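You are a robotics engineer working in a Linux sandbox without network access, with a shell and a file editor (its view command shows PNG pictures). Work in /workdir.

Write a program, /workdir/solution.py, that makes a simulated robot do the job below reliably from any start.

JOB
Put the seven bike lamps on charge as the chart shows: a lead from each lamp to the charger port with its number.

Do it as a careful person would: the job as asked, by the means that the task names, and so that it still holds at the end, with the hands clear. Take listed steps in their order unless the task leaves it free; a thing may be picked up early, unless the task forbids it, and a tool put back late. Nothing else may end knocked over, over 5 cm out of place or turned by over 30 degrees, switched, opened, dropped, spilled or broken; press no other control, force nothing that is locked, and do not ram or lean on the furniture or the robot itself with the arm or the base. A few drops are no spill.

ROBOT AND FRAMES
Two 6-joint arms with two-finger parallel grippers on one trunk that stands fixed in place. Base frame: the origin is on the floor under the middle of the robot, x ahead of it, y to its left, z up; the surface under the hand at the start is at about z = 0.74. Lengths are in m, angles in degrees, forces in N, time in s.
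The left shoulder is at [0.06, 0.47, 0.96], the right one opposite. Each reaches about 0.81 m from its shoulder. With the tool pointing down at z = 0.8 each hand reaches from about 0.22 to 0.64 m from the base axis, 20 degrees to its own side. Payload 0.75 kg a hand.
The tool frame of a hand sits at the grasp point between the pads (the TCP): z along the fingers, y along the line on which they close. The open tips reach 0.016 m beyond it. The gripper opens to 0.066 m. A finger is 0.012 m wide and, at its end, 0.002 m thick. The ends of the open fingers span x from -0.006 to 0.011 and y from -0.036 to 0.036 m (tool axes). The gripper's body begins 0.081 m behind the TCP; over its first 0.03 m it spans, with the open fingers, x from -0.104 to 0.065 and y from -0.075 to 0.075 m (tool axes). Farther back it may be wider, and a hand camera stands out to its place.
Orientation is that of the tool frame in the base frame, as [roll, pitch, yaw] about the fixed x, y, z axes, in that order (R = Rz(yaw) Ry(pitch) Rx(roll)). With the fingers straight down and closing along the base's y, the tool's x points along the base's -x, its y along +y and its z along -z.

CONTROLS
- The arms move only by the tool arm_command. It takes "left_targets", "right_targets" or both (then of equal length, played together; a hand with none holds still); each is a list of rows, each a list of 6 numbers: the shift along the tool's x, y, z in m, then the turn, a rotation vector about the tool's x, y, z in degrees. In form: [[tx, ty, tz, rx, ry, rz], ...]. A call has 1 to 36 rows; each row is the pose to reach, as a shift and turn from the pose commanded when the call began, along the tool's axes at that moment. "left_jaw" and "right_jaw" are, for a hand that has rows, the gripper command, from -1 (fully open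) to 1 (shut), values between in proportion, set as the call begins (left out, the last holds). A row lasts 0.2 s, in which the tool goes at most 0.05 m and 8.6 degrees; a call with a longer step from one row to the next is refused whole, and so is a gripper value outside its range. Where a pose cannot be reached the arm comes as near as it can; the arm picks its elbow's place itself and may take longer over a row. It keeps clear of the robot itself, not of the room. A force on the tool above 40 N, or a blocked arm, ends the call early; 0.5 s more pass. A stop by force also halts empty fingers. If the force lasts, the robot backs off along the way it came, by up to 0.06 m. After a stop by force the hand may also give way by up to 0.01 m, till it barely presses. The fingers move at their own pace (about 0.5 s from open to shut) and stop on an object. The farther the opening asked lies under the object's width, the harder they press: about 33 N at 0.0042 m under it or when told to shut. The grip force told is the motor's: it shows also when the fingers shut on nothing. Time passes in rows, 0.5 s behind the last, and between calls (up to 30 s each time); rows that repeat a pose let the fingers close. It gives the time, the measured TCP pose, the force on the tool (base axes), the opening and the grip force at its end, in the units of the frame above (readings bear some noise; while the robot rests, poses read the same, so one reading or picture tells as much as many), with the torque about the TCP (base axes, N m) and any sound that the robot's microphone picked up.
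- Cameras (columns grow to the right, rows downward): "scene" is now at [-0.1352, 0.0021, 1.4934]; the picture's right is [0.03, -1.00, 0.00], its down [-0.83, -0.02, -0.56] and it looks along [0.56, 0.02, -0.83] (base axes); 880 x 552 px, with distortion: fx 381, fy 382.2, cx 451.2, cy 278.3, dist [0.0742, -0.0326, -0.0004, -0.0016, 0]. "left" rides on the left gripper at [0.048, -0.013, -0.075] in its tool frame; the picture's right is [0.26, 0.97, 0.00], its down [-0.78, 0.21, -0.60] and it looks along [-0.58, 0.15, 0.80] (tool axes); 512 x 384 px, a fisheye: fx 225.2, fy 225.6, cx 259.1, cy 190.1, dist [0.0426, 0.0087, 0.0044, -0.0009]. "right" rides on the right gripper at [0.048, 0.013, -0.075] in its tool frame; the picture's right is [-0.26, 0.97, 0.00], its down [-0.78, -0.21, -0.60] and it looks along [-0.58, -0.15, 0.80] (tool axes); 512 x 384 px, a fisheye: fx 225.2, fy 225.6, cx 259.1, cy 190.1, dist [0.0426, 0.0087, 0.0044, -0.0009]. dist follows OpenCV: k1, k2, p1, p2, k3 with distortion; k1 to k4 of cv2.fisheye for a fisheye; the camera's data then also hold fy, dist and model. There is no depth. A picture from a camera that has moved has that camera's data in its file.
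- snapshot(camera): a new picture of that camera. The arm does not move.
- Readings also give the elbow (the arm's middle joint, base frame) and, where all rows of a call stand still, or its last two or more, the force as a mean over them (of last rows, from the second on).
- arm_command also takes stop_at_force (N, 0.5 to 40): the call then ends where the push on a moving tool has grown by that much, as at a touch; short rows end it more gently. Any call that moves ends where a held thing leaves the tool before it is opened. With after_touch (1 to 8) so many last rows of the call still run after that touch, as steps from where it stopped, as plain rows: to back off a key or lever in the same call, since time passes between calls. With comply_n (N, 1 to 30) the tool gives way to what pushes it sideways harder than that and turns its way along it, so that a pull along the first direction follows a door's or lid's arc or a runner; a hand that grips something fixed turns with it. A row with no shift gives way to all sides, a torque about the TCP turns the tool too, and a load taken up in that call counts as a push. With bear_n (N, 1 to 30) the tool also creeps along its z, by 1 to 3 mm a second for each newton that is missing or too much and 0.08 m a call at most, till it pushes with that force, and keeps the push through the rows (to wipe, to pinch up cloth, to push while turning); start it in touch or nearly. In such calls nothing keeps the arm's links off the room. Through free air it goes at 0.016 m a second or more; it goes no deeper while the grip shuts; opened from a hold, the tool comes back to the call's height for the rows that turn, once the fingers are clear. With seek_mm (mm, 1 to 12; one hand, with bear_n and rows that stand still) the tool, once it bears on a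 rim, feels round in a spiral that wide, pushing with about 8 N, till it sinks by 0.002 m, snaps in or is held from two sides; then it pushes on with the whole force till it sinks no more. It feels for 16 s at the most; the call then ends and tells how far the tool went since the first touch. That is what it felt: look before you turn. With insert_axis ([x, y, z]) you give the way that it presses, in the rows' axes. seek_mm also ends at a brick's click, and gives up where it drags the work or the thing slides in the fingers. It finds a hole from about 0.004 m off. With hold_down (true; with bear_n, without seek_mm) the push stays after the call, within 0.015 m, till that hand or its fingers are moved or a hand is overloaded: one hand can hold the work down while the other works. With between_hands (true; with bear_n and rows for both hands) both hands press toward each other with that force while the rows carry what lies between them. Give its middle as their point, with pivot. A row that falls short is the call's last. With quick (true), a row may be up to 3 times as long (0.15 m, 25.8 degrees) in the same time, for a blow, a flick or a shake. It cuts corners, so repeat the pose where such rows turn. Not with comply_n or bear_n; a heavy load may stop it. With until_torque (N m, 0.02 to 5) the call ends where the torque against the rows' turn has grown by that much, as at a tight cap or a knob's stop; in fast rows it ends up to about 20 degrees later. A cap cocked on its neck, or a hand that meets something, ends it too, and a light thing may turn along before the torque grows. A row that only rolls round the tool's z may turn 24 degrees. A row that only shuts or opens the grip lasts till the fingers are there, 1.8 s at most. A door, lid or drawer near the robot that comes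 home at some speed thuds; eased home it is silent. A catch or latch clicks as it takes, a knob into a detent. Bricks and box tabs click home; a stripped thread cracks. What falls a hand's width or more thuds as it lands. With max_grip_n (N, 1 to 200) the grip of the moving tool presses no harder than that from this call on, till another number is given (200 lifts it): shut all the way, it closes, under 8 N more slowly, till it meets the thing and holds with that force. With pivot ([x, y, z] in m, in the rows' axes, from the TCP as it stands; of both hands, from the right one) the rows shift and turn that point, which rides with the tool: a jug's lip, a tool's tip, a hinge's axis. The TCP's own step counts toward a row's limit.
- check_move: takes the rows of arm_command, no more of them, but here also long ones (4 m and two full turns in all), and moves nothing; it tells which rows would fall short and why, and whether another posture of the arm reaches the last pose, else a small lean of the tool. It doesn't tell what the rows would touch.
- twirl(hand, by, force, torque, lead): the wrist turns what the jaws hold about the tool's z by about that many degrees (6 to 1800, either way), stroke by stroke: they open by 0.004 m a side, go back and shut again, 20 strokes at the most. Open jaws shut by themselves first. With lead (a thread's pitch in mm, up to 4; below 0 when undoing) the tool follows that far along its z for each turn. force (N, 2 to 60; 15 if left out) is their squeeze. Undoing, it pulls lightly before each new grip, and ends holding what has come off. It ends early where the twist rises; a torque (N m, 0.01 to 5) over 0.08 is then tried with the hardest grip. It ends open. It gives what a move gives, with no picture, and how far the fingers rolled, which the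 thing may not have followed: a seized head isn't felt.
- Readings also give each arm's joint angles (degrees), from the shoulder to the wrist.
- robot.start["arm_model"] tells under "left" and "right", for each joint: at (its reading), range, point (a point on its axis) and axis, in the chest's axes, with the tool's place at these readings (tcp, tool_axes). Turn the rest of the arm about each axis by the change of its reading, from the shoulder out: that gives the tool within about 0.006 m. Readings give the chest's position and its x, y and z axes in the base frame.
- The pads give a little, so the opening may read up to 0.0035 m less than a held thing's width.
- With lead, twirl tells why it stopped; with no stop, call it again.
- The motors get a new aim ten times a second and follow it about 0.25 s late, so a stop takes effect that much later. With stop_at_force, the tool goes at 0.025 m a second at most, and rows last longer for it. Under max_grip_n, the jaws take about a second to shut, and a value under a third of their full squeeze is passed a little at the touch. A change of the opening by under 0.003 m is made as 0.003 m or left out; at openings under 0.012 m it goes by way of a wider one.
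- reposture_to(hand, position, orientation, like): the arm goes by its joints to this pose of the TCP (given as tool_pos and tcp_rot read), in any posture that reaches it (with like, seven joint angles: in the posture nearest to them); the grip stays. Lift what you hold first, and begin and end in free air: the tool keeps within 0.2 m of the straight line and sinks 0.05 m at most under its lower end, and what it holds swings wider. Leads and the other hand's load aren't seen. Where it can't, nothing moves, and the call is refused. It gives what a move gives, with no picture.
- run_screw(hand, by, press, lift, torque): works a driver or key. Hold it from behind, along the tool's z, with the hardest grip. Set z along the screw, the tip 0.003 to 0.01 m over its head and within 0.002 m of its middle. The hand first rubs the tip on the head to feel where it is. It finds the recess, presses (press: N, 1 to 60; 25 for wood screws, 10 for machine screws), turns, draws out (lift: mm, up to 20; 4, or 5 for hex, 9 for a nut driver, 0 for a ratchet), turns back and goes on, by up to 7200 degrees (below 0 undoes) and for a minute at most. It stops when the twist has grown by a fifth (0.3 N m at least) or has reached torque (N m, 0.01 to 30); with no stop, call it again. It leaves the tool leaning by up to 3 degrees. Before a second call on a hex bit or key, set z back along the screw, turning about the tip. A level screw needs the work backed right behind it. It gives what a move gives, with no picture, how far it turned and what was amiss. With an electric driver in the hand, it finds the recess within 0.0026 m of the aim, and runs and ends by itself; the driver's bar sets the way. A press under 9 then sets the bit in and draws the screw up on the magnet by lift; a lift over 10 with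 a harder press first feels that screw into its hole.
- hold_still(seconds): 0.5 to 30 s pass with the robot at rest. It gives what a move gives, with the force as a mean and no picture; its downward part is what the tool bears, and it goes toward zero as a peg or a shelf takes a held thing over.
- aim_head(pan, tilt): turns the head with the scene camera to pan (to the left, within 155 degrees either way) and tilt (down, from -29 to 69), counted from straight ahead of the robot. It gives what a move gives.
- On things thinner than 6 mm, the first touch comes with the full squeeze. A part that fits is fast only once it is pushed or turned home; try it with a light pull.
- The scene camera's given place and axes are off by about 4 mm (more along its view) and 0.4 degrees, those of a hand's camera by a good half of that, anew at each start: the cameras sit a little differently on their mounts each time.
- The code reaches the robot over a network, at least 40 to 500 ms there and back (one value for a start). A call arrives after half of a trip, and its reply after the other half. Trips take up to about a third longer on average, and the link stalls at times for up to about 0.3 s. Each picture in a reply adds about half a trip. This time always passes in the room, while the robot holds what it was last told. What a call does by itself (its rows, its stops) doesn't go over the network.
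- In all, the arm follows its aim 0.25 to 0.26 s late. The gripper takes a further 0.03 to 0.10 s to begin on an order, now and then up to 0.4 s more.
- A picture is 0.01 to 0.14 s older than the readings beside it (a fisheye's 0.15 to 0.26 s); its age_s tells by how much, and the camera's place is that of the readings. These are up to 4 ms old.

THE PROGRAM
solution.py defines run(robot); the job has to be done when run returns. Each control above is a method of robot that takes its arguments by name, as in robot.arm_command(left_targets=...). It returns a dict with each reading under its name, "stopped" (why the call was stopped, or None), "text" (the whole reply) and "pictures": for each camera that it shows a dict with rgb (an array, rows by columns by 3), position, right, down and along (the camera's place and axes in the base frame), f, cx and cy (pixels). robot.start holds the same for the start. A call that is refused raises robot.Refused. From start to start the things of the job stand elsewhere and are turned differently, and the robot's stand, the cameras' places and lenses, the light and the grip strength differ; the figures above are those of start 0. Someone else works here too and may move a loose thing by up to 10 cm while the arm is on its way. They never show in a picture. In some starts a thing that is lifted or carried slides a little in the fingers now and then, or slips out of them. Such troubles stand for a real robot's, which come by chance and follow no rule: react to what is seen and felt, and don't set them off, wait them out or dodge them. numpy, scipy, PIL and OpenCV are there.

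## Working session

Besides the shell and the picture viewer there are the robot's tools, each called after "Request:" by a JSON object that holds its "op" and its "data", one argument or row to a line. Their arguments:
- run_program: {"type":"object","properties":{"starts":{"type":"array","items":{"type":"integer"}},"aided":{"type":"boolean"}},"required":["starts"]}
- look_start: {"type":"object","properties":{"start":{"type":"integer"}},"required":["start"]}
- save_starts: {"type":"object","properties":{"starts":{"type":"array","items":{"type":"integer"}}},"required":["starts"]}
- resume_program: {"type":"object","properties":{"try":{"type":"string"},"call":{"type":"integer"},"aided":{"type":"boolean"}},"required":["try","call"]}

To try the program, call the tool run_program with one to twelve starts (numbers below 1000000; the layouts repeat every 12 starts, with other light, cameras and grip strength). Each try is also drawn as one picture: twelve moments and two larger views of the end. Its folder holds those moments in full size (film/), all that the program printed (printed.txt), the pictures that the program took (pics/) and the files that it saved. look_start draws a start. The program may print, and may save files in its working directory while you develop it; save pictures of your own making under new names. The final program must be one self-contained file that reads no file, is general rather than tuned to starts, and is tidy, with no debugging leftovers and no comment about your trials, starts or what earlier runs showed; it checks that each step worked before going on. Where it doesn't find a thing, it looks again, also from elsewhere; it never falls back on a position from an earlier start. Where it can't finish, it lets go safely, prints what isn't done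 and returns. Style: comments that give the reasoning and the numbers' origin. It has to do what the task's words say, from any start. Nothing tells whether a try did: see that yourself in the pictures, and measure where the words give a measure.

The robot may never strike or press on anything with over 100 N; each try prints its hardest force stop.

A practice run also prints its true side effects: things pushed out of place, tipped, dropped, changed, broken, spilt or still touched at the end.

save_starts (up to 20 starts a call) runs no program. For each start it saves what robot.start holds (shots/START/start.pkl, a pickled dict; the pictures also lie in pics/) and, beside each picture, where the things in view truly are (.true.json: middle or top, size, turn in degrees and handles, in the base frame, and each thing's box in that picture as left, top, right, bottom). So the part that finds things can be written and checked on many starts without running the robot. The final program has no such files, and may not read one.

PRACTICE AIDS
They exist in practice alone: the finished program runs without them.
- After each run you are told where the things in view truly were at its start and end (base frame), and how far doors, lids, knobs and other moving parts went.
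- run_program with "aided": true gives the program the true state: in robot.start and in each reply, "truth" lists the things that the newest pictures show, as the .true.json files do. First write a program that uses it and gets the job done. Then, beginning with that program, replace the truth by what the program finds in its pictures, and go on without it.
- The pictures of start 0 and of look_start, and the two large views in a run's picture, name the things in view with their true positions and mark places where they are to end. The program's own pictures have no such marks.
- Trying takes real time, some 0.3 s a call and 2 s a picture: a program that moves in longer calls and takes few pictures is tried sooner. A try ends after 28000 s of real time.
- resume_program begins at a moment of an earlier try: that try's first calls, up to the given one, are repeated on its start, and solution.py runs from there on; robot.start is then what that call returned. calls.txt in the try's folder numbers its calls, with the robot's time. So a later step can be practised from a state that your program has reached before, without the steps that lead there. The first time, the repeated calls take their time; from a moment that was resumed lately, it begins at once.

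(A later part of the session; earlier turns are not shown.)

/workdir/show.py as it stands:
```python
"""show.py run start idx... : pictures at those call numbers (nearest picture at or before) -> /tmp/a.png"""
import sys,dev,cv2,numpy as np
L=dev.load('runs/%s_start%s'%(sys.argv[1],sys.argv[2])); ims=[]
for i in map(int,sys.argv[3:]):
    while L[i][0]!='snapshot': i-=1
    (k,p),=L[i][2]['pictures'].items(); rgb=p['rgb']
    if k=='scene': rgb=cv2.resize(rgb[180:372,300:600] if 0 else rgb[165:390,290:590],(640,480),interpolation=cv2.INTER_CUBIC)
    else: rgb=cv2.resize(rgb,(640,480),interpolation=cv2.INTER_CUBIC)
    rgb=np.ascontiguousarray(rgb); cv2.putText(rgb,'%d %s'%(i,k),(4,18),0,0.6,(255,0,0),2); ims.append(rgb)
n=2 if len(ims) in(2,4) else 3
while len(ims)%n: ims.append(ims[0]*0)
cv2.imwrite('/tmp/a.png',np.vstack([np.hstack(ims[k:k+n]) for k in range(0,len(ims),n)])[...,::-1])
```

View /tmp/a.png

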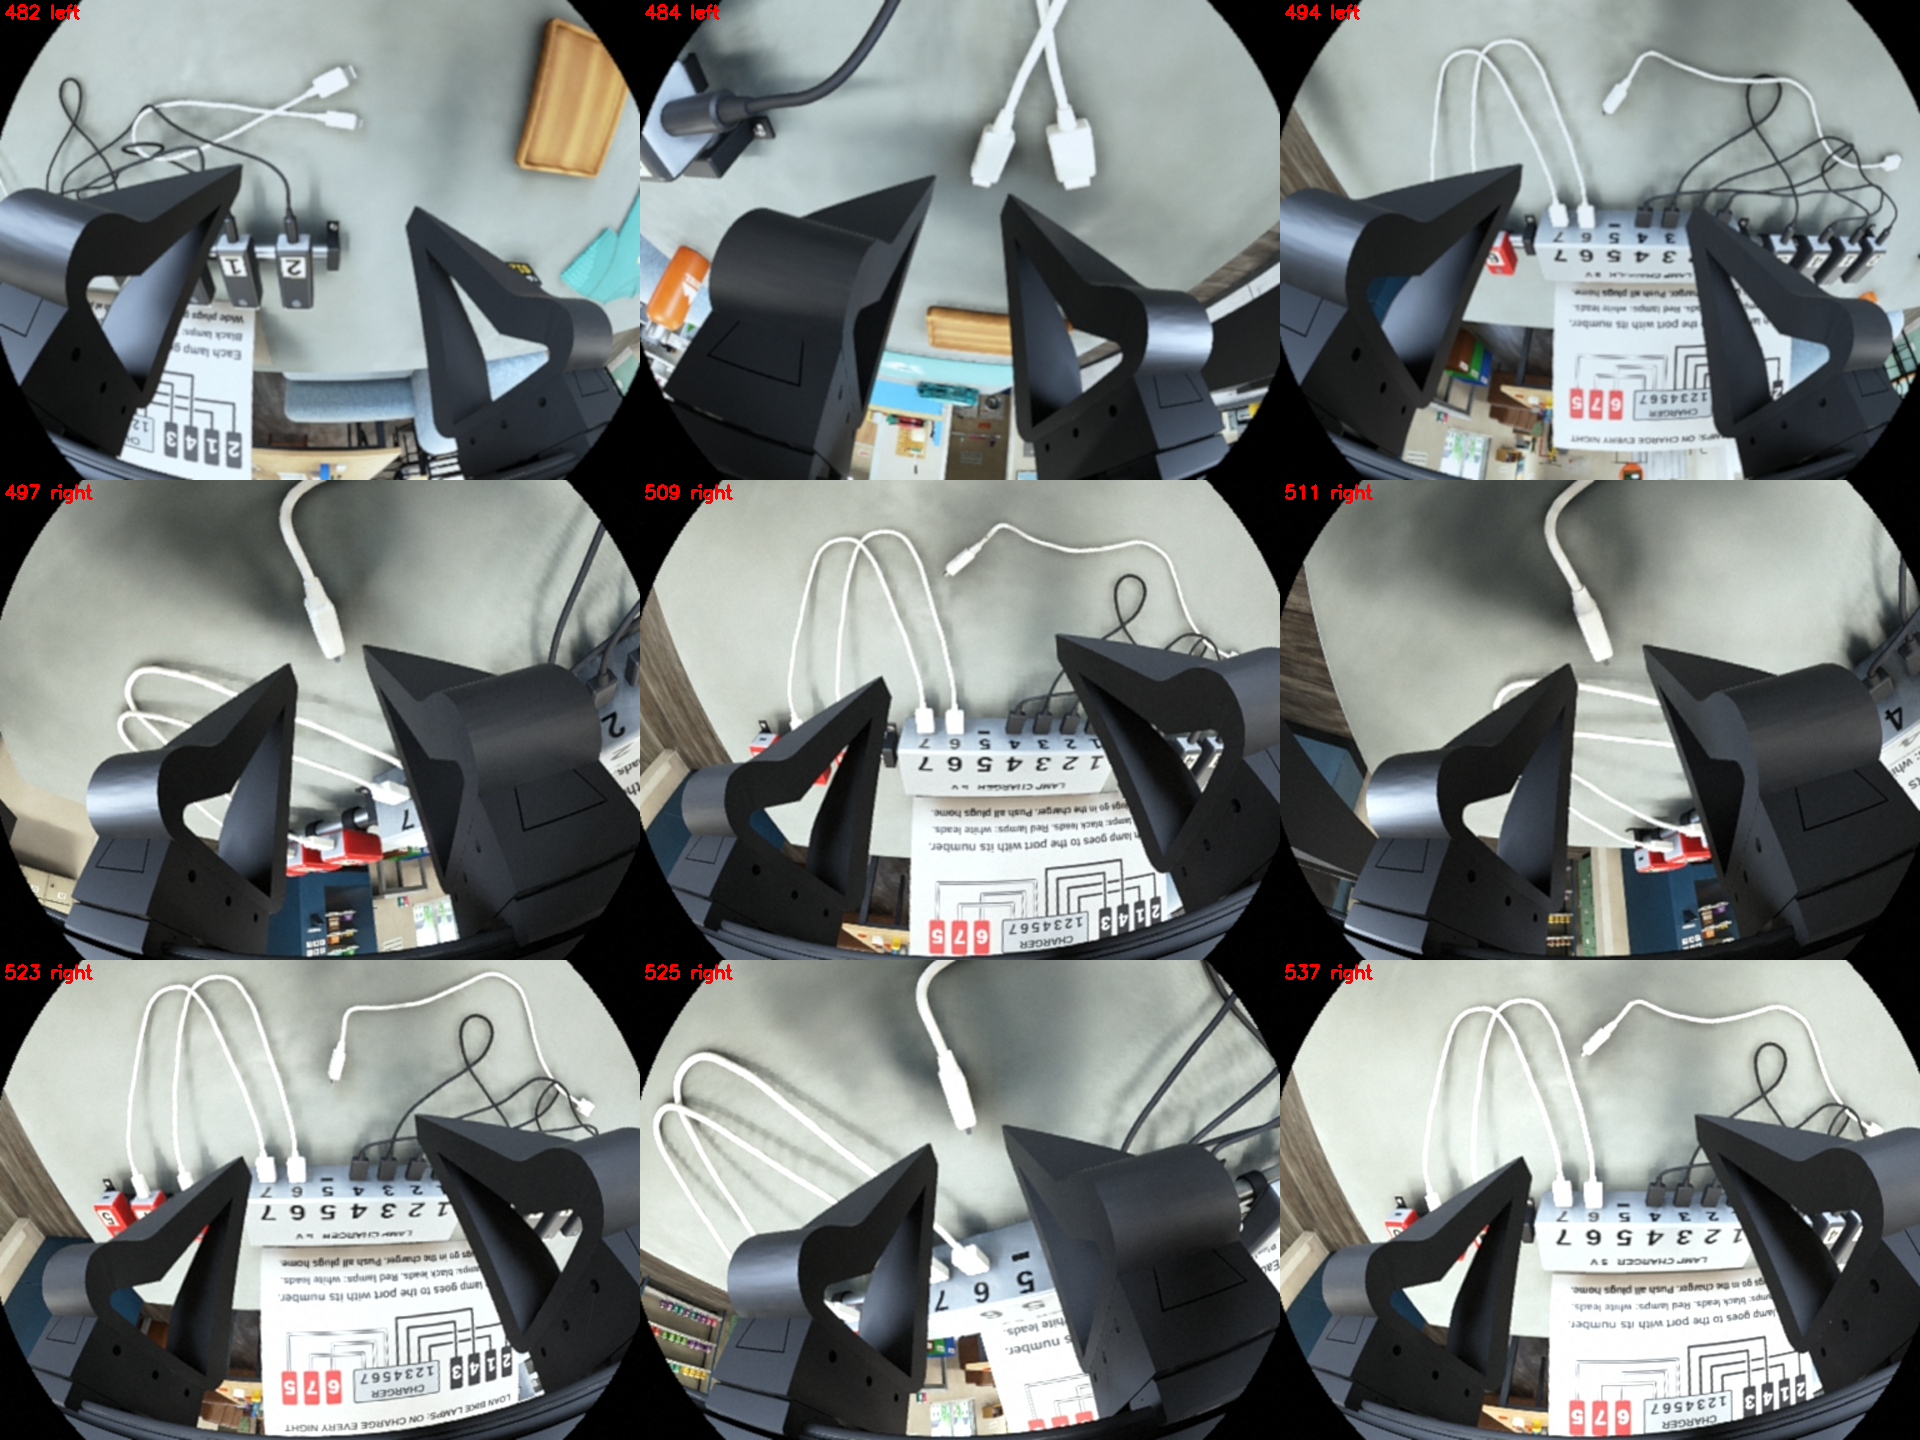

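```bash
cd /workdir && for s in 78; do grep -n -E "connect|shift|take off|spot|tip|hover|ROOM" runs/019_start$s/log.txt | sed -e 's/Grip([^)]*)[^)]*)//; s/np.float64//g' | cut -d: -f2- | cut -c1-170 | awk '$1>=235 && $1<=560'; done | head -90
```

```text
 236 == connect black wide socket 3 attempt 2 t 385.6 real 2302
 241 hover left black wide  match 0.70 [-1.   0.1  0.5] at [341.6   0.3  32.1] [  0.4 -38. ] [9, 14]
 244 take off [-1.3 -1.2  0.8] dz -0.1 gap 18.9
 244 spot 6.7 [396.  14.   0.] None
 249 == connect black wide socket 3 attempt 3 t 408.6 real 2410
 253 hover left black wide  match 0.78 [-1.8  0.7  0.7] at [395.9  13.9   1.2] [ -0.4 -40.8] [3, 12, 15, 16, 17]
 256 take off [-3.4 -2.   1.8] dz 0.0 gap 18.5
 256 spot 8.3 [432.  26.   0.] None
 261 == connect black wide socket 3 attempt 4 t 427.6 real 2516
 265 hover left black wide  match 0.78 [-1.5  0.1 -0. ] at [425.2  26.1  -1. ] [  1.1 -37.9] [15, 16]
 268 take off [-0.5 -0.7 -0.1] dz 0.3 gap 18.9
 268 spot 8.2 [348.  14.   0.] None
 273 == connect black wide socket 3 attempt 5 t 447.2 real 2609
 277 hover left black wide  match 0.72 [-0.6  0.4  0.4] at [366.4  24.1  20.6] [  0. -41.] [14, 15]
 280 take off [-0.4 -2.3  0.1] dz 0.1 gap 18.5
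 280 spot 6.9 [420.  14.   0.] None
 285 == connect black wide socket 3 attempt 6 t 467.1 real 2711
 289 hover left black wide  match 0.73 [-1.5  0.7  0.2] at [423.6  10.    1.5] [19.9 -1.2] [3, 16, 17]
 292 take off [-0.2 -0.6 -0.3] dz 0.3 gap 16.8
 338 spot 7.9 [372.  26.   0.] None
 343 == connect black wide socket 3 attempt 7 t 561.7 real 3351
 347 hover left black wide  match 0.74 [-1.3  0.2  0.4] at [391.1  36.6  19.4] [  2.8 -39.1] [14, 15]
 350 take off [-0.5 -1.7 -0.1] dz 0.3 gap 18.9
 350 spot 7.1 [396. -10.   0.] None
 355 == connect round socket 9 attempt 0 t 581.4 real 3445
 358 -- shift round None
 360 hover right round Grip(toe=0.005, opening=0.020800000000000003, lean=18, backward=False) match 0.77 [ 0.1 -0.  -0. ] at [ 455.5 -197.5  -20.8] [0. 0.] [5, 12]
 363 take off [ 0.6  2.1 -0.3] dz 0.1 gap 10.1
 363 spot 1.9 [300. -10.   0.] None
 368 == connect round socket 9 attempt 1 t 604.6 real 3576
 373 hover left round  match 0.78 [0.  0.5 0.7] at [321.8  34.4  40.1] [0. 0.] [9]
 376 take off [ 0.1 -1.5  0.2] dz -0.2 gap 10.5
 394 == connect white wide socket 6 attempt 0 t 649.4 real 3878
 399 hover right white wide  match 0.97 [0.6 0.2 2.1] at [ 368.9 -236.   -26.1] [0. 0.] [13]
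 402 take off [ 1.1  1.3 -0.7] dz 0.4 gap 16.8
 419 == connect small flat socket 12 attempt 0 t 689.0 real 4054
 423 hover right small flat  match 0.90 [-1.5  0.6 -1.8] at [ 354.6 -273.7  -62.4] [0. 0.] []
 426 take off [-0.4  0.9  0.6] dz -0.4 gap 11.9
 451 == connect small flat socket 11 attempt 0 t 742.1 real 4313
 455 hover right small flat  match 0.94 [-1.7 -0.7 -1.5] at [401.9 -36.9 -75.3] [ 1.1 91.7] [3, 13]
 458 take off [ 2.3 -0.3 -0.4] dz -0.1 gap 7.7
 458 spot 6.4 [ 432. -298.    0.] None
 463    tip 1 [ -0.2 -22.3  11.3]
 465 == connect small flat socket 11 attempt 1 t 768.9 real 4461
 469 hover right small flat  match 0.95 [-1.4  0.9 -0.5] at [ 412.8 -304.2  -49.2] [12.7 89.6] []
 472 take off [-0.6  0.8  0.1] dz 0.1 gap 7.7
 472 spot 4.6 [ 444. -382.  -35.] None
 477    tip 2 [11.2 16.5  8.8]
 479 == connect small flat socket 11 attempt 2 t 791.0 real 4593
 483 hover right small flat  match 0.95 [-0.1  0.7  0.4] at [ 444.2 -364.4  -35.3] [-0.  89.6] []
 486 take off [ 1.   0.6 -0. ] dz -0.3 gap 8.0
 486 spot 4.3 [ 444. -406.  -35.] None
 491    tip 3 [-13.6 -17.6   9.5]
 493 == connect small flat socket 11 attempt 3 t 813.4 real 4763
 497 hover right small flat  match 0.95 [-0.3  1.1 -0.6] at [ 421.9 -397.9  -58.3] [-0.9 89.6] []
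 500 take off [0.  0.3 0.4] dz -0.4 gap 8.0
 500 spot 5.0 [ 444. -430.  -35.] None
 505    tip 4 [13.2 17.5 10.3]
 507 == connect small flat socket 11 attempt 4 t 838.1 real 4971
 507 == connect white wide socket 5 attempt 0 t 838.1 real 4971
 511 hover right white wide  match 0.92 [-1.2 -0.2  0.5] at [442.2 -45.8   2.4] [-0.5 59.2] [4, 5, 18, 19]
 514 take off [ 0.5  2.  -0.6] dz 0.4 gap 8.8
 514 spot 4.6 [444. -82.  35.] None
 519    tip 1 [ 10.  -17.4   8.2]
 521 == connect white wide socket 5 attempt 1 t 861.1 real 5263
 525 hover right white wide  match 0.95 [-0.8 -0.5  0.1] at [448.1 -95.4 -19.2] [ 4.7 57.5] [11, 13]
 528 take off [-0.7  1.8 -0. ] dz 0.2 gap 8.8
 528 spot 4.7 [444. -46.  35.] None
 533    tip 2 [-11.9  19.7  11.9]
 535 == connect white wide socket 5 attempt 2 t 885.0 real 5458
 539 hover right white wide  match 0.91 [-0.4 -0.3 -1.9] at [429.7 -38.8  12.1] [12.3 74. ] [3, 4, 13, 17, 18, 19]
 542 take off [-1.4 -0.5  0.8] dz -0.3 gap 8.8
 542 spot 4.4 [396.  14.  35.] None
 547    tip 3 [ 15.  -21.3   9.7]
 549 == connect white wide socket 5 attempt 3 t 906.9 real 5569
 555 hover right white wide  match 0.93 [-2.8 -0.3 -2.2] at [402.3  -7.5  12.2] [17.1 79.3] [3, 4, 13, 16, 17, 18]
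 558 take off [-1.8  0.   0.7] dz -0.1 gap 8.8
 558 spot 4.4 [408.  26.  35.] None
```

```bash
cd /workdir && grep -n -E "connect|shift|take off|spot|tip|hover|ROOM" runs/019_start78/log.txt | sed -e 's/Grip([^)]*)[^)]*)//; s/np.float64//g' | cut -d: -f2- | cut -c1-170 | awk '$1>=205 && $1<=236'; python show.py 019 78 215 226 239 241 251 275 453 467 509
```

```text
 211 == connect black wide socket 3 attempt 0 t 341.6 real 2026
 214 -- shift black wide None
 216 hover right black wide Grip(toe=0.005, opening=0.027000000000000003, lean=18, backward=False) match 0.72 [ 0.  -0.1 -0.6] at [ 482.7 -172.3  -10.1] [0. 0.] [4, 11]
 219 take off [-1.2  0.3  0.3] dz 0.1 gap 16.8
 219 spot 7.8 [372.   2.   0.] None
 224 == connect black wide socket 3 attempt 1 t 365.1 real 2171
 226 -- shift black wide None
 228 hover right black wide Grip(toe=0.005, opening=0.027000000000000003, lean=18, backward=False) match 0.65 [-1.2  0.9 -2.8] at [393.3   2.1  50.2] [0. 0.] [6, 9, 14, 1
 231 take off [-2.8 -2.7  0.6] dz 0.3 gap 16.8
 231 spot 6.8 [324. -22.   0.] None
 236 == connect black wide socket 3 attempt 2 t 385.6 real 2302
```

View /tmp/a.png

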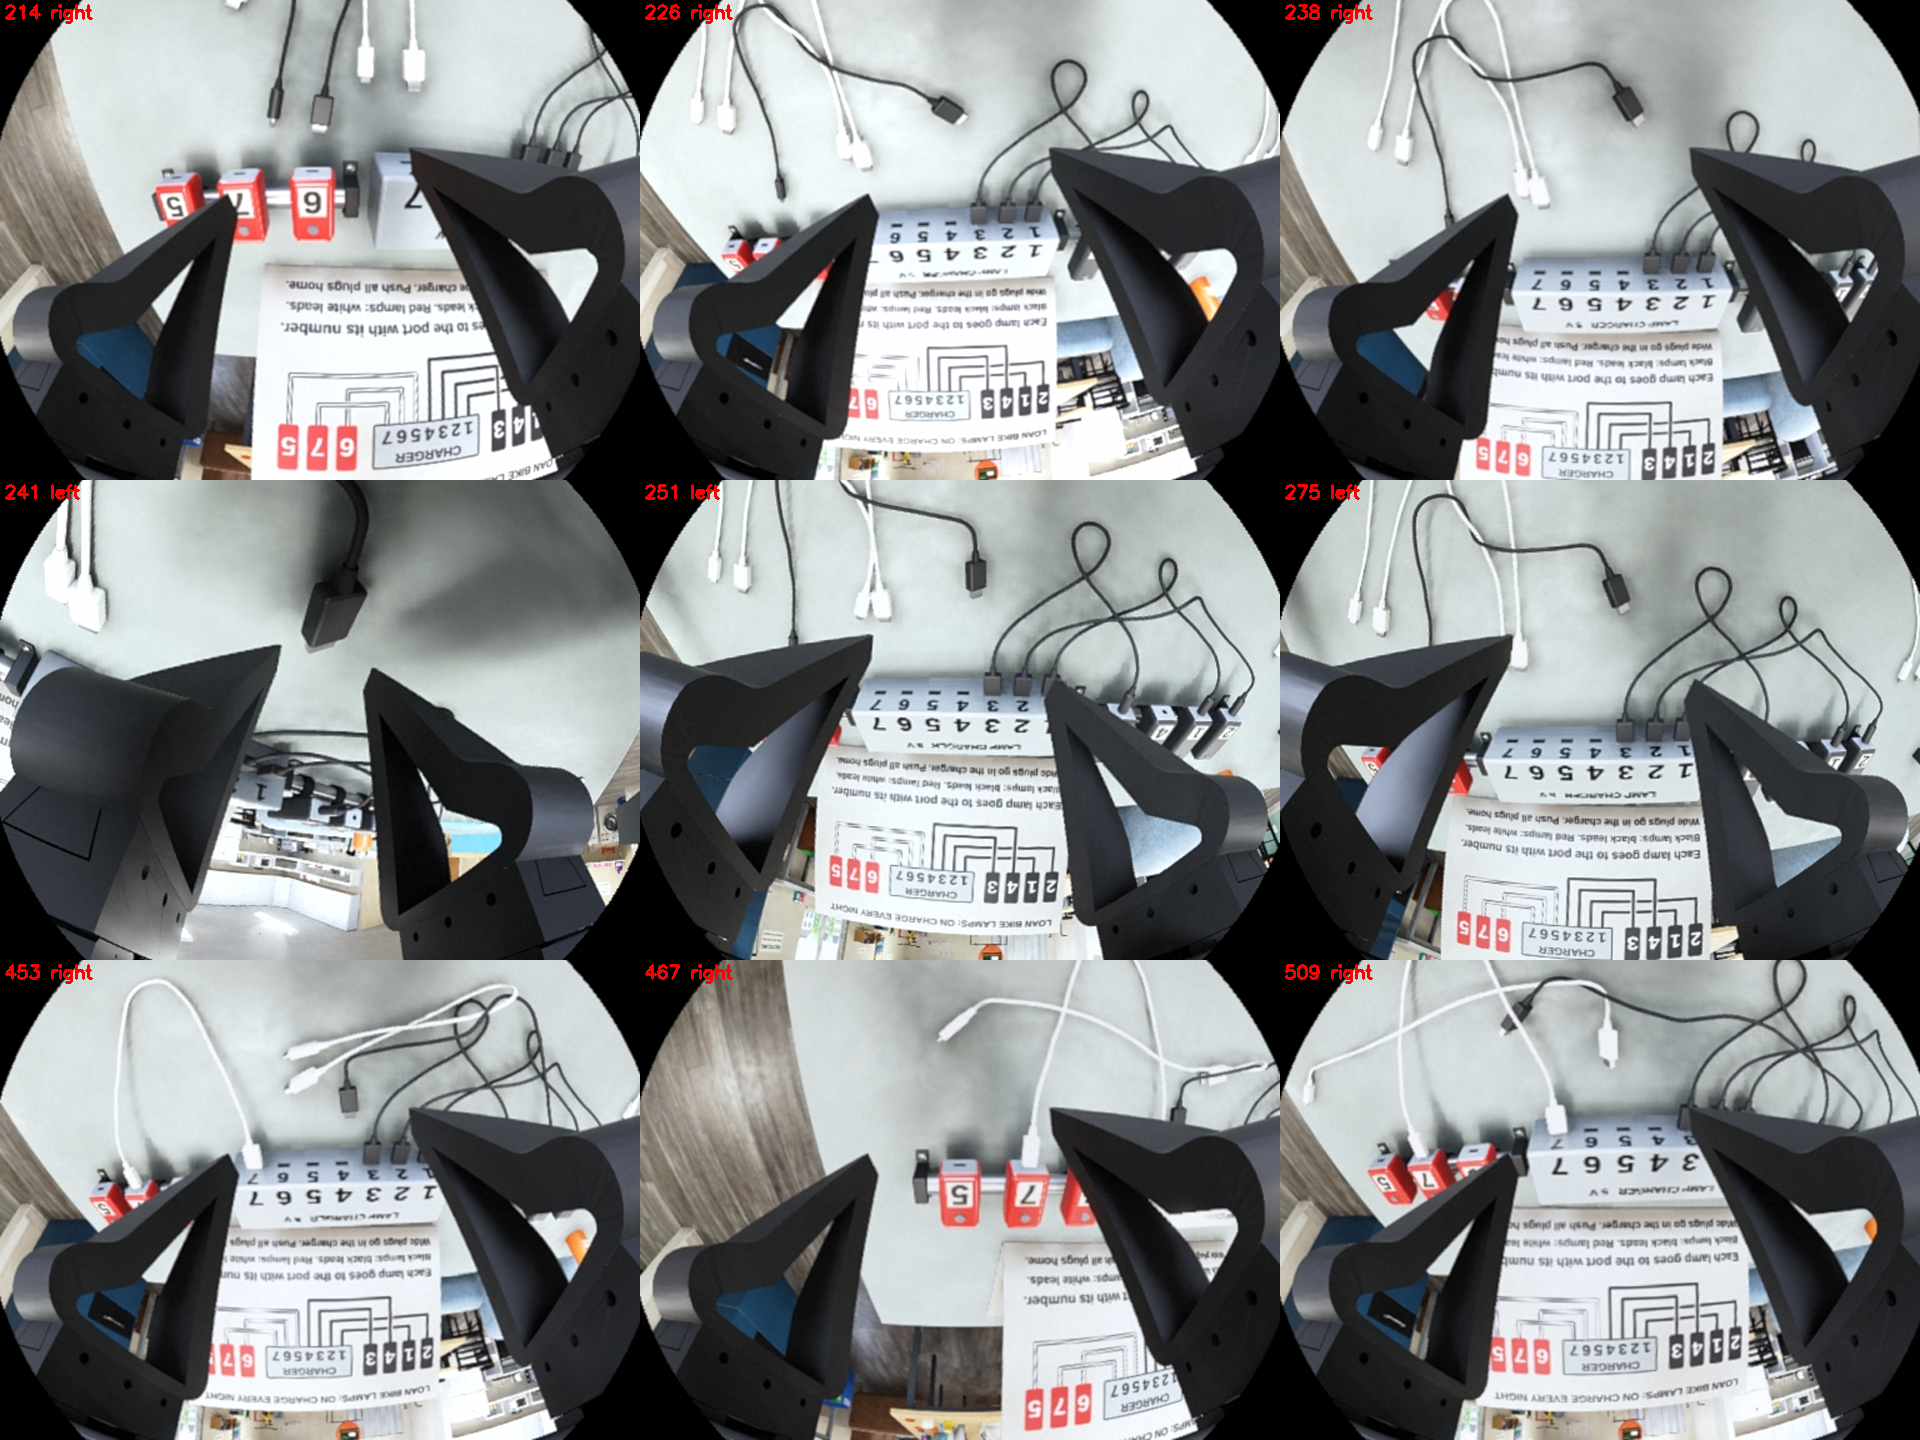

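```bash
cd /workdir && python summ.py 018 | tr ';' '\n' | grep -E "^start|g(7|8|9|13|14|15|18|19)\.[0-9]" | cut -c1-260; grep -n -A22 "def lay_down" src_018/8_job.py; cat dev.py; cat exp5.py | head -70
```

```text
start66 vvvvvvvvvvvvvvvvvvvvv  
 389 Bw3: v shBw g16.7 lay | v shBw g17.0 lay | v g17.0 o k o k lay | v g17.0 o k o k lay | v g18.6 TIP lay | v nohover | v nohover | v nohover PUT OFF a black wide plug would not go in  
 955 Ww5: v shWw g7.3 lay | v shWw g17.0 lay | v g16.7 od!  
 1026 S11: v shS g11.9 lay | v shS g14.0 lay | v g7.8 TIP lay | v shS g7.8 lay | vv g7.8 TIP lay | v g7.8 TIP lay | vvv g7.8 TIP lay | vvvv g7.8 TIP lay PUT OFF a small flat plug would not go in  
 1480 S11: v g7.8 TIP lay | v g7.8 TIP lay | END 9 sim 1520 real 7324
start67 vvvvvvvvvvvvvvvvvvvvvvvv  
start68 vvvvvv  
 745 S13: vv shS g12.0 lay SHORT SHORT | gdegrees) NORESYNC v gdegrees) v shS g11.9 lay | v g7.8 TIP lay | v g7.9 TIP lay | v shS g7.8 TIP lay | v g7.9 TIP lay | v g7.8 TIP lay | v g7.8 TIP lay PUT OFF a small flat plug would not go in CHECK  
start69 vvvvvv  
start70 vvvvvvvvvvv  
 986 Bw2: v g18.1 TIP lay | pop vv g16.9 od! CHECK DOUBTFUL white wide 4 DOUBTFUL black wide 0  
start71 vvvvvv  
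 room v shWw g18.7 TIP lay pop v shS g12.0 lay thud  
start72 vvvvvv  
 room vvvvvvvvv shWw g2.1 lay v shS g7.8 TIP lay  
 room v shWw g4.8 lay v shS g7.8 TIP lay  
 858 S13: vvvv shS g13.6 lay | v g7.8 TIP lay | v g7.8 TIP lay | v g7.8 TIP lay | v g7.8 TIP lay | v g7.8 TIP lay | v g7.8 TIP lay | v g7.8 TIP lay PUT OFF a small flat plug would not go in CHECK DOUBTFUL black wide 2 DOUBTFUL black wide 0  
 1118 Ww4: v shWw g1.5 | v shWw g17.1 lay | v g18.8 TIP lay | v shWw g1.3 | v shWw g0.0 | v g16.9 od!  
start73 vvvvvvvvvv  
start74 vvvvvv  
start75 vvvvvv  
start76 vvvvvv  
 718 S13: v shS g11.9 lay | v g7.9 TIP lay | v g7.9 TIP lay | v g7.9 TIP lay | v g7.9 TIP lay | v g7.9 TIP lay | v g7.9 TIP lay | v g7.9 TIP lay PUT OFF a small flat plug would not go in CHECK  
 902 S13: v g7.9 TIP lay | v g7.9 TIP lay | v g7.9 TIP lay | v SHORT SHORT g7.9 TIP lay | v shS g8.9 TIP lay | thud v nohover | v shS g10.2 lay | v g7.9 TIP lay PUT OFF a small flat plug would not go in CHECK DOUBTFUL black wide 0  
 1116 S13: v g7.9 TIP lay | v g7.9 TIP lay | v g7.9 TIP lay | v g7.9 TIP lay | v g7.9 TIP lay | v g7.9 TIP lay | v g7.9 TIP lay | v g7.9 TIP lay PUT OFF a small flat plug would not go in CHECK DOUBTFUL black wide 0 END 12 sim 1301 real 7076
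start77 vvvvvv  
300:    def lay_down(self, hand, plug, grip, wish=None):
301-        """Set the held plug down at a free spot, or, if it snags on the way there, under the hand."""
302-        if hand.gap() > 1.5 * MM:
303-            roll, place = self.tipping(hand, plug, grip), self.free_spot(hand, plug, grip, wish)
304-            p, R = grip_pose(on_table(place), place[2], grip)
305-            if self.carry(hand, plug, self.route(hand, plug, (p, R), p[1] if wish is None else None) + [(p + 0.02 * UP, R)]):
306-                plug.place = place
307-            else:
308-                at, R = hand.pose()
309-                p, roll = np.array([min(at[0], self.station.origin[0] - 0.07), at[1], p[2]]), 0
310-            if hand.gap() > 1.5 * MM:
311-                middle = np.r_[p[:2], TABLE + plug.kind.height / 2]
312-                for roll in (roll, -roll, 0):
313-                    tipped = from_rotvec(roll * heading_vector(place[2]))
314-                    pose = middle + tipped @ (p - middle) + (9 if roll else 1) * MM * UP, tipped @ R
315-                    if np.isfinite(hand.strain(*pose)):
316-                        break
317-                hand.move(pose, step=0.006, free=False)
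318-        self.let_go(hand, min(max(hand.gap(), plug.kind.height) + 8 * MM, OPEN))
319-        plug.dragged = True
320-        self.robot.snapshot(camera='scene')  #DEV
321-
322-    def shift(self, plug, wish=None):
"""Development only: records every call and reply, and can replay an earlier record up to a call."""
import pickle, time
class Stop(BaseException): pass
def load(path):
    out=[]
    import glob
    for name in sorted(glob.glob(path+'/rec*.pkl')):
        with open(name,'rb') as f:
            while True:
                try: out.append(pickle.load(f))
                except Exception: break
    return out
class Refused(Exception): pass
class Recorder:
    def __init__(s,robot,replay=None,upto=10**9,save=True):
        s.robot=robot; s.old=load(replay) if replay else None; s.upto=upto if replay else 0; s.n=0; s.k=0
        s.Refused=robot.Refused if robot else Refused
        s.start=s.old[0][2] if replay else robot.start
        s.f=open('rec.pkl','wb') if save else None; s.put(('start',{},s.start,0))
    def put(s,e):
        if s.f: pickle.dump(e,s.f); s.f.flush()
    def __getattr__(s,name):
        def call(**k):
            if s.n<s.upto:
                s.k+=1
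                if s.k>=len(s.old): raise Stop()
                e=s.old[s.k]
                if e[0]!=name: print('REPLAY MISMATCH',s.k,name,e[0]); raise Stop()
                s.put(e); s.n+=1
                if isinstance(e[2],str): raise s.Refused(e[2])
                return e[2]
            if s.robot is None: raise Stop()
            t=time.time(); s.n+=1
            try: r=getattr(s.robot,name)(**k)
            except s.Refused as x:
                s.put((name,k,str(x),0)); raise
            s.put((name,k,r,time.time()-t)); return r
        return call

import numpy as np
np.set_printoptions(precision=1,suppress=True,linewidth=220)
REC=[None]; LOG=[None]
def log(*a):
    if LOG[0] is None: return
    r=REC[0]; print('%4d'%(r.n if r else 0),*a,file=LOG[0],flush=True)
def begin(robot,**k):
    LOG[0]=open('log.txt','w'); REC[0]=Recorder(robot,**k); return REC[0]
T0=time.time()
def real(): return int(time.time()-T0)
def start_number():
    import os
    try: return int(os.getcwd().split('start')[-1])
    except ValueError: return 0

class Exp(Job):
    def truth(s, hand, plug, held):
        r = s.robot.snapshot(camera=hand.side)
        p, R = hand.pose(); mid = p + R @ held[0]
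        T = r.get('truth') or []
        T = T['things'] if isinstance(T, dict) else T
        T = [t for t in T if 'plug' in t['name']]
        if not T: return 'none'
        t = min(T, key=lambda t: np.linalg.norm(np.array(t['centre']) - mid))
        return '%s yaw %s tilt %s' % (np.array(t['centre']) * 1000, t.get('yaw'), t.get('tilt'))
    def show(s, tag, hand, plug, held, t0):
        log('  ', tag, 'SNAP' if hand.snapped else 'no', s.miss(hand, plug, held) * 1000, hand.reply[hand.side + '_wrist_force'], np.array(hand.reply[hand.side + '_tcp_rot']), '%.1fs' % (hand.reply['time'] - t0), 'T', s.truth(hand, plug, held))
    def drive(s, hand, plug, held, F, v):
        inward, tip = s.station.inward, tip_of(plug, held)
        now = -s.miss(hand, plug, held); home = plug.kind.tongue + 1 * MM
        d0 = min(now[0], home)
        if v in 'AC':
            steps = [(F * k / 3, d0, 0, 0) for k in (1, 2, 3)]
            for k in range(1, 15):
                a = 2 * np.pi * k / 7; r = 2.0 * (v == 'C')
                steps.append((F, d0 + (home - d0) * min(k / 7, 1), r * np.sin(a), 0.75 * r * np.cos(a)))
            steps += [(F, home, 0, 0)] * 2
        else:
            steps = []
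            for k, (dp, dy) in enumerate([(0, 0), (2, 0), (-2, 1.5), (0, -1.5)]):
                if v == 'B': dp = dy = 0
                d = min(d0 + 3 * MM * (k + 1), home)
                steps += [(F, d, dp, dy)] * 3 + [(0, d - 2 * MM, dp, dy)] * 2
            steps = steps[:-2]
        q = hand.joints()
        def at(q):
            p, R = hand.model.tool(q)
            return p + R @ tip
        levers = np.stack([(at(q + d) - at(q)) / np.radians(0.01) for d in np.eye(6) * 0.01])
        p, R = forward(hand.side, q)
        go = inverse(hand.side, p + 3 * MM * inward, R) - q
        way = np.sign(go) * (np.abs(go) > 0.02 * np.abs(go).max())
        aims = []
        for f, d, dp, dy in steps:
            R = s.station.R @ turn('y', dp) @ turn('z', dy) @ held[1].T
            p = s.station.world(MARKS[plug.socket] + [d, now[1], now[2]]) - R @ tip
            aims.append(forward(hand.side, hand.model.joints_for(p, R) + hand.sag + way * hand.drag * (f > 0) + hand.GIVE * (levers @ (f * inward))))
        hand.send(aims)
    def work(s):
        s.find_station()
        mode = N % 3
        hand = s.hands[mode == 2]
        s.calibrate(hand)
        kind, y, sockets = [(ROUND, 0.125, (8, 7, 9, 10)), (BLACK_WIDE, 0.155, (2, 0, 3, 1)), (BLACK_WIDE, -0.135, (4, 5, 6))][mode]
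        found = s.look_down(0.435, y + 0.03 * hand.sign)[1] + s.look_down(0.40, y)[1]
        place = min((f for f in distinct(found) if f[0] is kind and f[2] > 0.65), key=lambda f: abs(f[1][1] - y))[1]
        plug = Plug(kind, place); plug.partner = Plug(kind, place); plug.partner.partner = plug; plug.partner.socket = 0
        s.leads = [(plug, plug.partner)]
        order = 'ABCD'; k = N // 3; held = None
        for trial in range(20):
            if dev.real() > 1800: break
            plug.socket = sockets[trial // 4 % len(sockets)]
            if held is None:
                if trial:
                    plug.partner.place = plug.place
                    found = s.look_down(min(plug.place[0], 0.45), plug.place[1])[1]
                    plug.place = min((f for f in found if f[0] is kind), key=lambda f: apart(f[1], plug.place))[1]
                lean = 15 if mode == 0 else 22
                grip = Grip(8 * MM - 0.025 * np.tan(np.radians(max(19 - lean, 0))), kind.width + 12 * MM, lean, False)
                if s.hover(hand, plug, grip) is None: continue
                held = s.take(hand, plug, grip)
                if held is None: continue
                standoff = s.facing(plug, held, [-0.045, 0, 0.014])
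                s.carry(hand, plug, s.route(hand, plug, standoff) + [standoff])
```

```bash
cd /workdir && cat src/2_outlines.py src/4_plugs.py
```

```text
# ---------------------------------------------------------------- outlines
def silhouette(camera, solids, p, R):
    """Points along the outline of a union of convex solids: (model points, outward normals in the picture, solid's index)."""
    hulls = []
    for cloud in solids:
        uv = camera.project(p + cloud @ R.T)
        ring = cv2.convexHull(uv.astype(np.float32), returnPoints=False)[:, 0]
        ring = np.r_[ring, ring[0]]
        side = np.diff(uv[ring], axis=0)
        length = np.linalg.norm(side, axis=1) + 1e-9
        hulls.append((cloud[ring], uv[ring], np.stack([side[:, 1], -side[:, 0]], 1) / length[:, None], np.r_[0, np.cumsum(length)]))
    spacing = sum(h[3][-1] for h in hulls) / 110
    parts = []
    for k, (corners, uv, normals, run) in enumerate(hulls):
        s = np.arange(spacing / 2, run[-1], spacing)
        i = np.searchsorted(run, s) - 1
        t = ((s - run[i]) / (run[i + 1] - run[i]))[:, None]
        at = uv[i] + t * (uv[i + 1] - uv[i])
        free = np.ones(len(s), bool)
        for other in hulls[:k] + hulls[k + 1:]:
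            free &= np.einsum('nma,ma->nm', at[:, None] - other[1][None, :-1], other[2]).max(1) > 0.8
        parts.append(((corners[i] + t * (corners[i + 1] - corners[i]))[free], normals[i][free], np.full(free.sum(), k)))
    return [np.concatenate(column) for column in zip(*parts)]

def fit_outline(camera, shade, outline, pose, guess, spread, rounds, faint, pull=0.01):
    """Pose numbers for which the outline runs from low `shade` inside to high outside."""
    rng = np.random.default_rng(0)
    guess, spread = np.array(guess, float), np.array(spread, float)
    x, root = guess, np.diag(spread)
    for round_ in range(rounds):
        if round_ % 2 == 0:
            points, normals, weights = outline(*pose(x))
            def pixels(x):
                p, R = pose(x)
                return camera.project(p + points @ R.T)
            x0, base = x, pixels(x)
            slope = np.stack([(pixels(x + d) - base).ravel() for d in np.diag(spread) * 0.1]) / (0.1 * spread[:, None])
            near = np.round(base + 4 * normals).astype(int).clip(0, np.array(shade.shape[::-1]) - 1)
            level = faint(np.percentile(np.abs(shade[near[:, 1], near[:, 0]]), 65))
        tries = np.vstack([x, x + rng.standard_normal((400 if round_ < 2 else 150, len(x))) @ root])
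        uv = base + ((tries - x0) @ slope).reshape(len(tries), -1, 2)
        reach = np.clip(0.6 * np.linalg.norm(root @ slope) / np.sqrt(2 * len(base)), 1.0, 3.0)
        inner, outer = (cv2.remap(shade, (uv + s * reach * normals).astype(np.float32), None, cv2.INTER_LINEAR) for s in (-1, 1))
        edge = (outer - inner) / np.hypot(outer - inner, level)
        match = edge @ weights / weights.sum()
        best = np.argsort(pull * (((tries - guess) / spread) ** 2).sum(1) - match)[:20]
        rank = np.linspace(1, 0.1, 20) ** 2
        x = rank @ tries[best] / rank.sum()
        root = np.linalg.cholesky(np.cov(tries[best].T) * 1.3 + 0.1 * root.T @ root).T
    return x, match[best[0]]

def finger_outline(gap):
    t = np.linspace(0, 1, 14)[:, None]
    rear, front = np.array([8.1, gap / 2 / MM + 0.1, 16.5]), np.array([-1.8, gap / 2 / MM - 0.2, 15.9])
    corners = [rear + 25 * np.array([0.2, 0.43, -1]), rear, front, front + 25 * np.array([-0.34, 0.09, -1])]
    edges = [a + (b - a) * (0.08 + 0.84 * t) for a, b in zip(corners, corners[1:])]
    return [edge * [1, side, 1] * MM for side in (1, -1) for edge in edges]

def find_mount(camera, gap):
    """`camera` is given in tool axes. Its shift (mm, own axes) that puts the fingers where it sees them."""
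    edges = finger_outline(gap)
    normals = []
    for k, edge in enumerate(edges):
        along = np.gradient(camera.project(edge), axis=0)
        normals.append((-1 if k < 3 else 1) * along[:, ::-1] * [1, -1] / np.linalg.norm(along, axis=1)[:, None])
    points, normals = np.vstack(edges), np.vstack(normals)
    shift, match = fit_outline(camera, cv2.GaussianBlur(camera.grey, (0, 0), 0.7), lambda p, R: (points, normals, np.ones(len(points))),
                                  lambda x: (-camera.R @ x * MM, np.eye(3)), [0, 0, 0], [1.6, 1.6, 3.5], rounds=10, faint=lambda ground: 0.35 * ground + 2, pull=0.003)
    return camera.R @ shift, match

def finger_solids(gap):
    wedge = [(8.1, 0, 16.4), (-1.8, 0, 16), (8.1, 1, 16.4), (-1.8, 1, 16), (21, 4, -50), (21, 28, -50), (-24, 4, -50), (-24, 9, -50)]
    root = [(x, y, z) for x, z in ((20, -38), (26, -43), (29, -50), (29, -80), (-30, -80), (-22, -50)) for y in (5, 28)]
    return [(np.array(solid) + [0, gap / 2 / MM, 0]) * [1, side, 1] * MM for solid in (wedge, root) for side in (1, -1)]

def cover(camera, solids, p, R, grow):
    """The pixels that the solids hide, widened by `grow` pixels."""
    mask = np.zeros(camera.grey.shape, np.uint8)
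    for cloud in solids:
        between = (cloud[:, None] + cloud[None]).reshape(-1, 3) / 2 if len(cloud) < 20 else cloud
        ring = cv2.convexHull(np.round(camera.project(p + between @ R.T) * 16).astype(np.int32))
        cv2.fillConvexPoly(mask, ring, 1, shift=4)
    return cv2.dilate(mask, cv2.getStructuringElement(cv2.MORPH_ELLIPSE, (2 * grow + 1,) * 2))

def open_view(camera, gap):
    """1 where a hand's picture shows the room, 0 on its fingers and outside the fisheye's circle."""
    v, u = np.indices(camera.grey.shape)
    inside = np.hypot(u - camera.c[0], v - camera.c[1]) < 1.12 * camera.f[0]
    return (inside & (cover(camera, finger_solids(gap), np.zeros(3), np.eye(3), 1) == 0)).astype(np.float32)

# ---------------------------------------------------------------- plugs
def block(length, width, height, radius):
    a = np.radians([0, 30, 60, 90])
    octant = np.array([[np.cos(u) * np.cos(v), np.sin(u) * np.cos(v), np.sin(v)] for v in a[:3] for u in a] + [[0, 0, 1]])
    signs = np.array(list(itertools.product((1, -1), repeat=3)))
    return (signs[:, None] * (np.array([length, width, height]) / 2 - radius + radius * octant)).reshape(-1, 3) * MM

def drum(*rings):
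    a = np.radians(np.arange(0, 360, 15))
    return np.vstack([np.c_[np.full(len(a), x), d / 2 * np.cos(a), d / 2 * np.sin(a)] for x, d in rings]) * MM

BODY = 26 * MM

class Kind:
    def __init__(self, name, white, width, height, tongue):
        self.name, self.white = name, white
        self.width, self.height, self.tongue = width * MM, height * MM, tongue * MM
        self.wall = (2 if width == height else height / 2 - 1) * MM
        self.tip = np.array([BODY / 2 + self.tongue, 0, 0])
        body = drum((-13, width - 1), (-12.5, width), (12.5, width), (13, width - 1)) if width == height else block(26.4, width, height, 1.7)
        self.nose = block(2 * tongue, width * 0.67, 4.5, 0.5) + [BODY / 2, 0, 0]
        self.solids = [body, drum((-13, 7.6), (-23, 5.6)), drum((-23, 3.6), (-29, 3.6))]
        self.on_edge = Kind(name, white, height, width, tongue) if width > height else None

    def fits(self, gap):
        """Whether the fingers' opening is that of this plug held by its sides; the pads give by 1.3 mm."""
        return abs(gap + 1.3 * MM - self.width) < 0.9 * MM

BLACK_WIDE, ROUND = Kind('black wide', False, 18, 10, 9), Kind('round', False, 11.8, 11.8, 9.5)
WHITE_WIDE, SMALL = Kind('white wide', True, 18, 10, 9), Kind('small flat', True, 13, 9, 7)
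KINDS = (BLACK_WIDE, ROUND, WHITE_WIDE, SMALL)
MATE = {BLACK_WIDE: ROUND, ROUND: BLACK_WIDE, WHITE_WIDE: SMALL, SMALL: WHITE_WIDE}

def lying(kind, place):
    return np.array([place[0], place[1], TABLE + kind.height / 2]), turn('z', place[2])

def faintness(camera, white, ground):
    """The step in brightness under which an edge counts for little: a shadow's slope, or noise."""
    return np.clip(0.4 * (camera.brightest - ground), 3, 0.09 * ground + 3) if white else 0.18 * ground + 2

def fit_plug(camera, kind, pose, guess, spread, rounds=7):
    """Pose numbers of a plug, and how well the picture bears its outline out (0 to 1)."""
    def outline(p, R):
        points, normals, _ = silhouette(camera, kind.solids, p, R)
        return points, normals, camera.sample((p + points @ R.T)[None], camera.clear)[0] + 1e-4
    return fit_outline(camera, camera.shade[kind.white], outline, pose, guess, spread, rounds, faint=functools.partial(faintness, camera, kind.white))

def fit_lying(camera, kind, place, spread=(3 * MM, 3 * MM, 9), rounds=7):
    return fit_plug(camera, kind, functools.partial(lying, kind), place, spread, rounds)

def resting(kind, x):
    """The pose of a plug that its cable props up or has rolled over, from [x, y, heading, pitch, roll]."""
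    R = turn('z', x[2]) @ turn('y', x[3]) @ turn('x', x[4])
    return np.array([x[0], x[1], TABLE - min((solid @ R[2]).min() for solid in (kind.solids[0], kind.nose))]), R

def fit_resting(camera, kind, place):
    starts = itertools.product((0, 18), (0, 45, 90, -45) if kind.on_edge else (0,))
    return max((fit_plug(camera, kind, functools.partial(resting, kind), [*place, *tilt], (2.5 * MM, 2.5 * MM, 6, 8, 15), 10) for tilt in starts), key=lambda fit: fit[1])

def table_level(camera, image, p, R):
    """The table's brightness round a plug, with the black cables that cross there left out."""
    around = p + np.array([(30 * np.cos(a), 24 * np.sin(a), -5) for a in np.arange(0, 6.2, 0.2)]) * MM @ R.T
    ring = np.r_[camera.sample(around[None], image)[camera.sample(around[None], camera.clear) > 0.5], 1]
    return np.percentile(ring[ring >= 0.7 * np.percentile(ring, 85)], 60)

def surface(camera, kind, place):
    """What a plug's surface adds to the credit of its outline: bare table between two cables has that outline too."""
    (p, R), level, half = lying(kind, place), np.abs(camera.shade[kind.white]), kind.width / 2 - 2.5 * MM
    table = table_level(camera, level, p, R)
    body = camera.sample(p + np.array([[(x * MM, y, 0) for y in np.linspace(-half, half, 5)] for x in range(-10, 11, 2)]) @ R.T, level)
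    tail = np.median(camera.sample(p + np.outer(np.arange(-27, -13, 2) * MM, R[:, 0])[None], level))
    if kind.white:
        body, tail = (np.array([np.percentile(body, 25), tail]) - table) / faintness(camera, True, table)
        return -np.clip(0.35 * (1.6 - body), 0, 0.5) - np.clip(0.2 * (0.8 - tail), 0, 0.15)
    uneven = np.abs(np.diff(body, axis=0)).mean() / table
    return np.clip(0.11 - 6.8 * uneven, -0.2, 0.06) - 0.5 * np.clip(min(np.median(body), tail) / table - 0.6, 0, 1)

def credit(camera, kind, place):
    """How sure it is that such a plug lies there (0 to 1)."""
    p, R = lying(kind, place)
    def look(local, image):
        return camera.sample((p + np.array(local, float) * MM @ R.T)[None], image)[0]
    rgb, table = np.median(look([(x, 0, 3) for x in range(-10, 11, 4)], camera.rgb), axis=0), table_level(camera, camera.grey, p, R)
    hidden = look([(x, y, 0) for x in (-29, 0, 22) for y in (-7, 7)], camera.clear).min() < 0.5
    if hidden or np.ptp(rgb) > 0.25 * rgb.max() + 12 or (rgb.mean() > table + 2) != kind.white:
        return 0.0
    points, normals, solid = silhouette(camera, kind.solids, p, R)
    uv, shade = camera.project(p + points @ R.T), camera.shade[kind.white]
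    def level(at):
        return cv2.remap(shade, at[None].astype(np.float32), None, cv2.INTER_LINEAR)[0]
    nose = np.diff(camera.project(p + np.outer([0, kind.tongue + 2 * MM], R[:, 0])), axis=0)[0]
    facing, body, left = normals @ nose / np.linalg.norm(nose), solid == 0, points[:, 1] > 0
    inner, outer = np.minimum(level(uv - 0.4 * normals), level(uv - 1.2 * normals)), level(uv + 1.2 * normals)
    outer = np.where(facing > 0.7, np.maximum(outer, level(uv + nose)), outer)
    edge = (outer - inner) / np.hypot(outer - inner, faintness(camera, kind.white, table))
    sides = body & (np.abs(facing) < 0.7)
    means = np.array([edge[part].mean() for part in (body & (facing > 0.7), body & (facing < -0.7), sides & left, sides & ~left, ~body) if part.sum() > 1])
    slant = np.linalg.norm((p - camera.p)[:2]) / (camera.p[2] - p[2])
    return 0.65 * means.mean() + 0.35 * means.min() - 0.3 * max(slant - 0.75, 0) + surface(camera, kind, place)

class TopView:
    """A hand's picture laid flat at the plugs' mid-height, on a grid in the base's x and y."""
    STEP, MARGIN, TILE = 1.4 * MM, 23, 50

    def __init__(self, camera, station):
        self.camera, span = camera, 1.1 * (camera.p[2] - TABLE)
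        run = np.arange(-span - 0.11, span + 0.11, self.STEP)
        X, Y = np.meshgrid(camera.p[0] + run, camera.p[1] + run, indexing='ij')
        self.points = np.stack([X, Y, np.full_like(X, TABLE + 5 * MM)], -1)
        self.clear = camera.sample(self.points, camera.clear) > 0.99
        self.seen = (cv2.erode(self.clear.astype(np.uint8), np.ones((15, 15))) > 0) \
            & (np.hypot(X - camera.p[0], Y - camera.p[1]) < span) & (station.local(self.points)[..., 0] < 0) & (X > 0.19)

    def slopes(self, white):
        level = cv2.GaussianBlur(self.camera.sample(self.points, self.camera.shade[white]), (0, 0), 0.6)
        slope = np.stack(np.gradient(level), -1) * 2.2 * self.clear[..., None]
        return slope / np.hypot(np.linalg.norm(slope, axis=2), faintness(self.camera, white, cv2.blur(np.abs(level), (41, 41))))[..., None]

    def search(self, kind):
        """For each cell the best agreement of the slopes with the plug's outline, and the heading that gives it."""
        best, heading = np.zeros(self.seen.shape, np.float32), np.zeros(self.seen.shape)
        slopes, m, tile = self.slopes(kind.white), self.MARGIN, self.TILE
        from_above = types.SimpleNamespace(project=lambda P: P[:, :2] / MM)
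        points, normals, solid = (column[::2] for column in silhouette(from_above, kind.solids, np.zeros(3), np.eye(3)))
        wall = np.where(solid == 0, kind.wall, 0)[:, None]
        compass = np.array([heading_vector(10 * k)[:2] for k in range(36)], np.float32)
        facing = (normals @ compass.T).argmax(1)
        rows, columns = np.nonzero(self.seen)
        for i, j in itertools.product(range(rows.min(), rows.max(), tile), range(columns.min(), columns.max(), tile)):
            box = np.s_[i:i + tile, j:j + tile]
            if not self.seen[box].any():
                continue
            ray = self.points[i + tile // 2, j + tile // 2] - self.camera.p
            slant = -ray[:2] / ray[2]
            along = np.tensordot(compass, slopes[i - m:i + tile + m, j - m:j + tile + m], (1, 2))
            windows = np.lib.stride_tricks.sliding_window_view(along, (tile, tile), (1, 2))
            scores = []
            for k in range(36):
                out = (facing + k) % 36
                at = points[:, :2] @ turn('z', 10 * k)[:2, :2].T + np.sign(compass[out] @ slant)[:, None] * wall * slant
                scores.append(windows[(out, *np.round(at / self.STEP + m).astype(int).T)].mean(0))
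            best[box], heading[box] = np.max(scores, 0), 10 * np.argmax(scores, 0)
        return best * self.seen, heading

Sighting = collections.namedtuple('Sighting', 'kind place credit')

def sighting(camera, kind, place, on_edge=False):
    """A plug fitted near `place`. One on its edge is rare and gets less credit."""
    shape = kind.on_edge if on_edge else kind
    place, _ = fit_lying(camera, shape, place, (1.3 * MM, 1.3 * MM, 4), 4)
    return Sighting(kind, np.r_[place[:2], wrap(place[2])], credit(camera, shape, place) - 0.08 * on_edge)

def find_plugs(camera, station):
    """The plugs that lie on the table in a hand's picture, each read as both kinds of its colour."""
    top, found = TopView(camera, station), []
    for kind in KINDS if top.seen.any() else ():
        best, heading = top.search(kind)
        for i, j in np.argwhere((best > 0.4) & (best == cv2.dilate(best, np.ones((11, 11))))):
            place = [*top.points[i, j, :2], heading[i, j]]
            if credit(camera, kind, place) > 0.15:
                found.append(sighting(camera, kind, place))
    found += [sighting(camera, MATE[one.kind], one.place) for one in distinct(found) if one.credit > 0.5]
    return [one for one in found if one.credit > 0.5]

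def gather(found):
    """Sightings grouped by the thing that they are of, the best first. Half a wide plug passes for a narrow one, so width counts."""
    things = []
    for one in sorted(found, key=lambda one: -one.credit - 8 * one.kind.width):
        thing = next((thing for thing in things if np.linalg.norm(one.place[:2] - thing[0].place[:2]) < 11 * MM), None)
        if thing:
            thing.append(one)
        else:
            things.append([one])
    return things

def distinct(found):
    return [thing[0] for thing in gather(found)]

def fit_held(camera, kind, held, spread):
    """`camera` and the plug's pose `held` are in tool axes. Spread: along, across, up (mm), pitch, yaw."""
    def pose(x):
        return held[0] + held[1] @ x[:3] * MM, held[1] @ turn('y', x[3]) @ turn('z', x[4])
    x, match = fit_plug(camera, kind, pose, np.zeros(5), spread, 10)
    log('   held', kind.name, 'match %.2f' % match, x)  #DEV
    return pose(x), match

def clutter(camera):
    """1 on the pixels that are blacker or whiter than the table round them: cables and plugs."""
    level, weight = -camera.shade[True], camera.clear + 1e-6
    filled = np.where(camera.clear > 0.5, level, cv2.blur(level * weight, (61, 61)) / cv2.blur(weight, (61, 61)))
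    ground = cv2.medianBlur(filled.clip(0, 255).astype(np.uint8), 61).astype(np.float32)
    ridge = cv2.morphologyEx(filled, cv2.MORPH_TOPHAT, np.ones((15, 15)))
    white = np.minimum(ridge, level - ground) > 1.2 * faintness(camera, True, ground) + 2
    return ((level < 0.55 * ground) | white).astype(np.float32) * camera.clear
```

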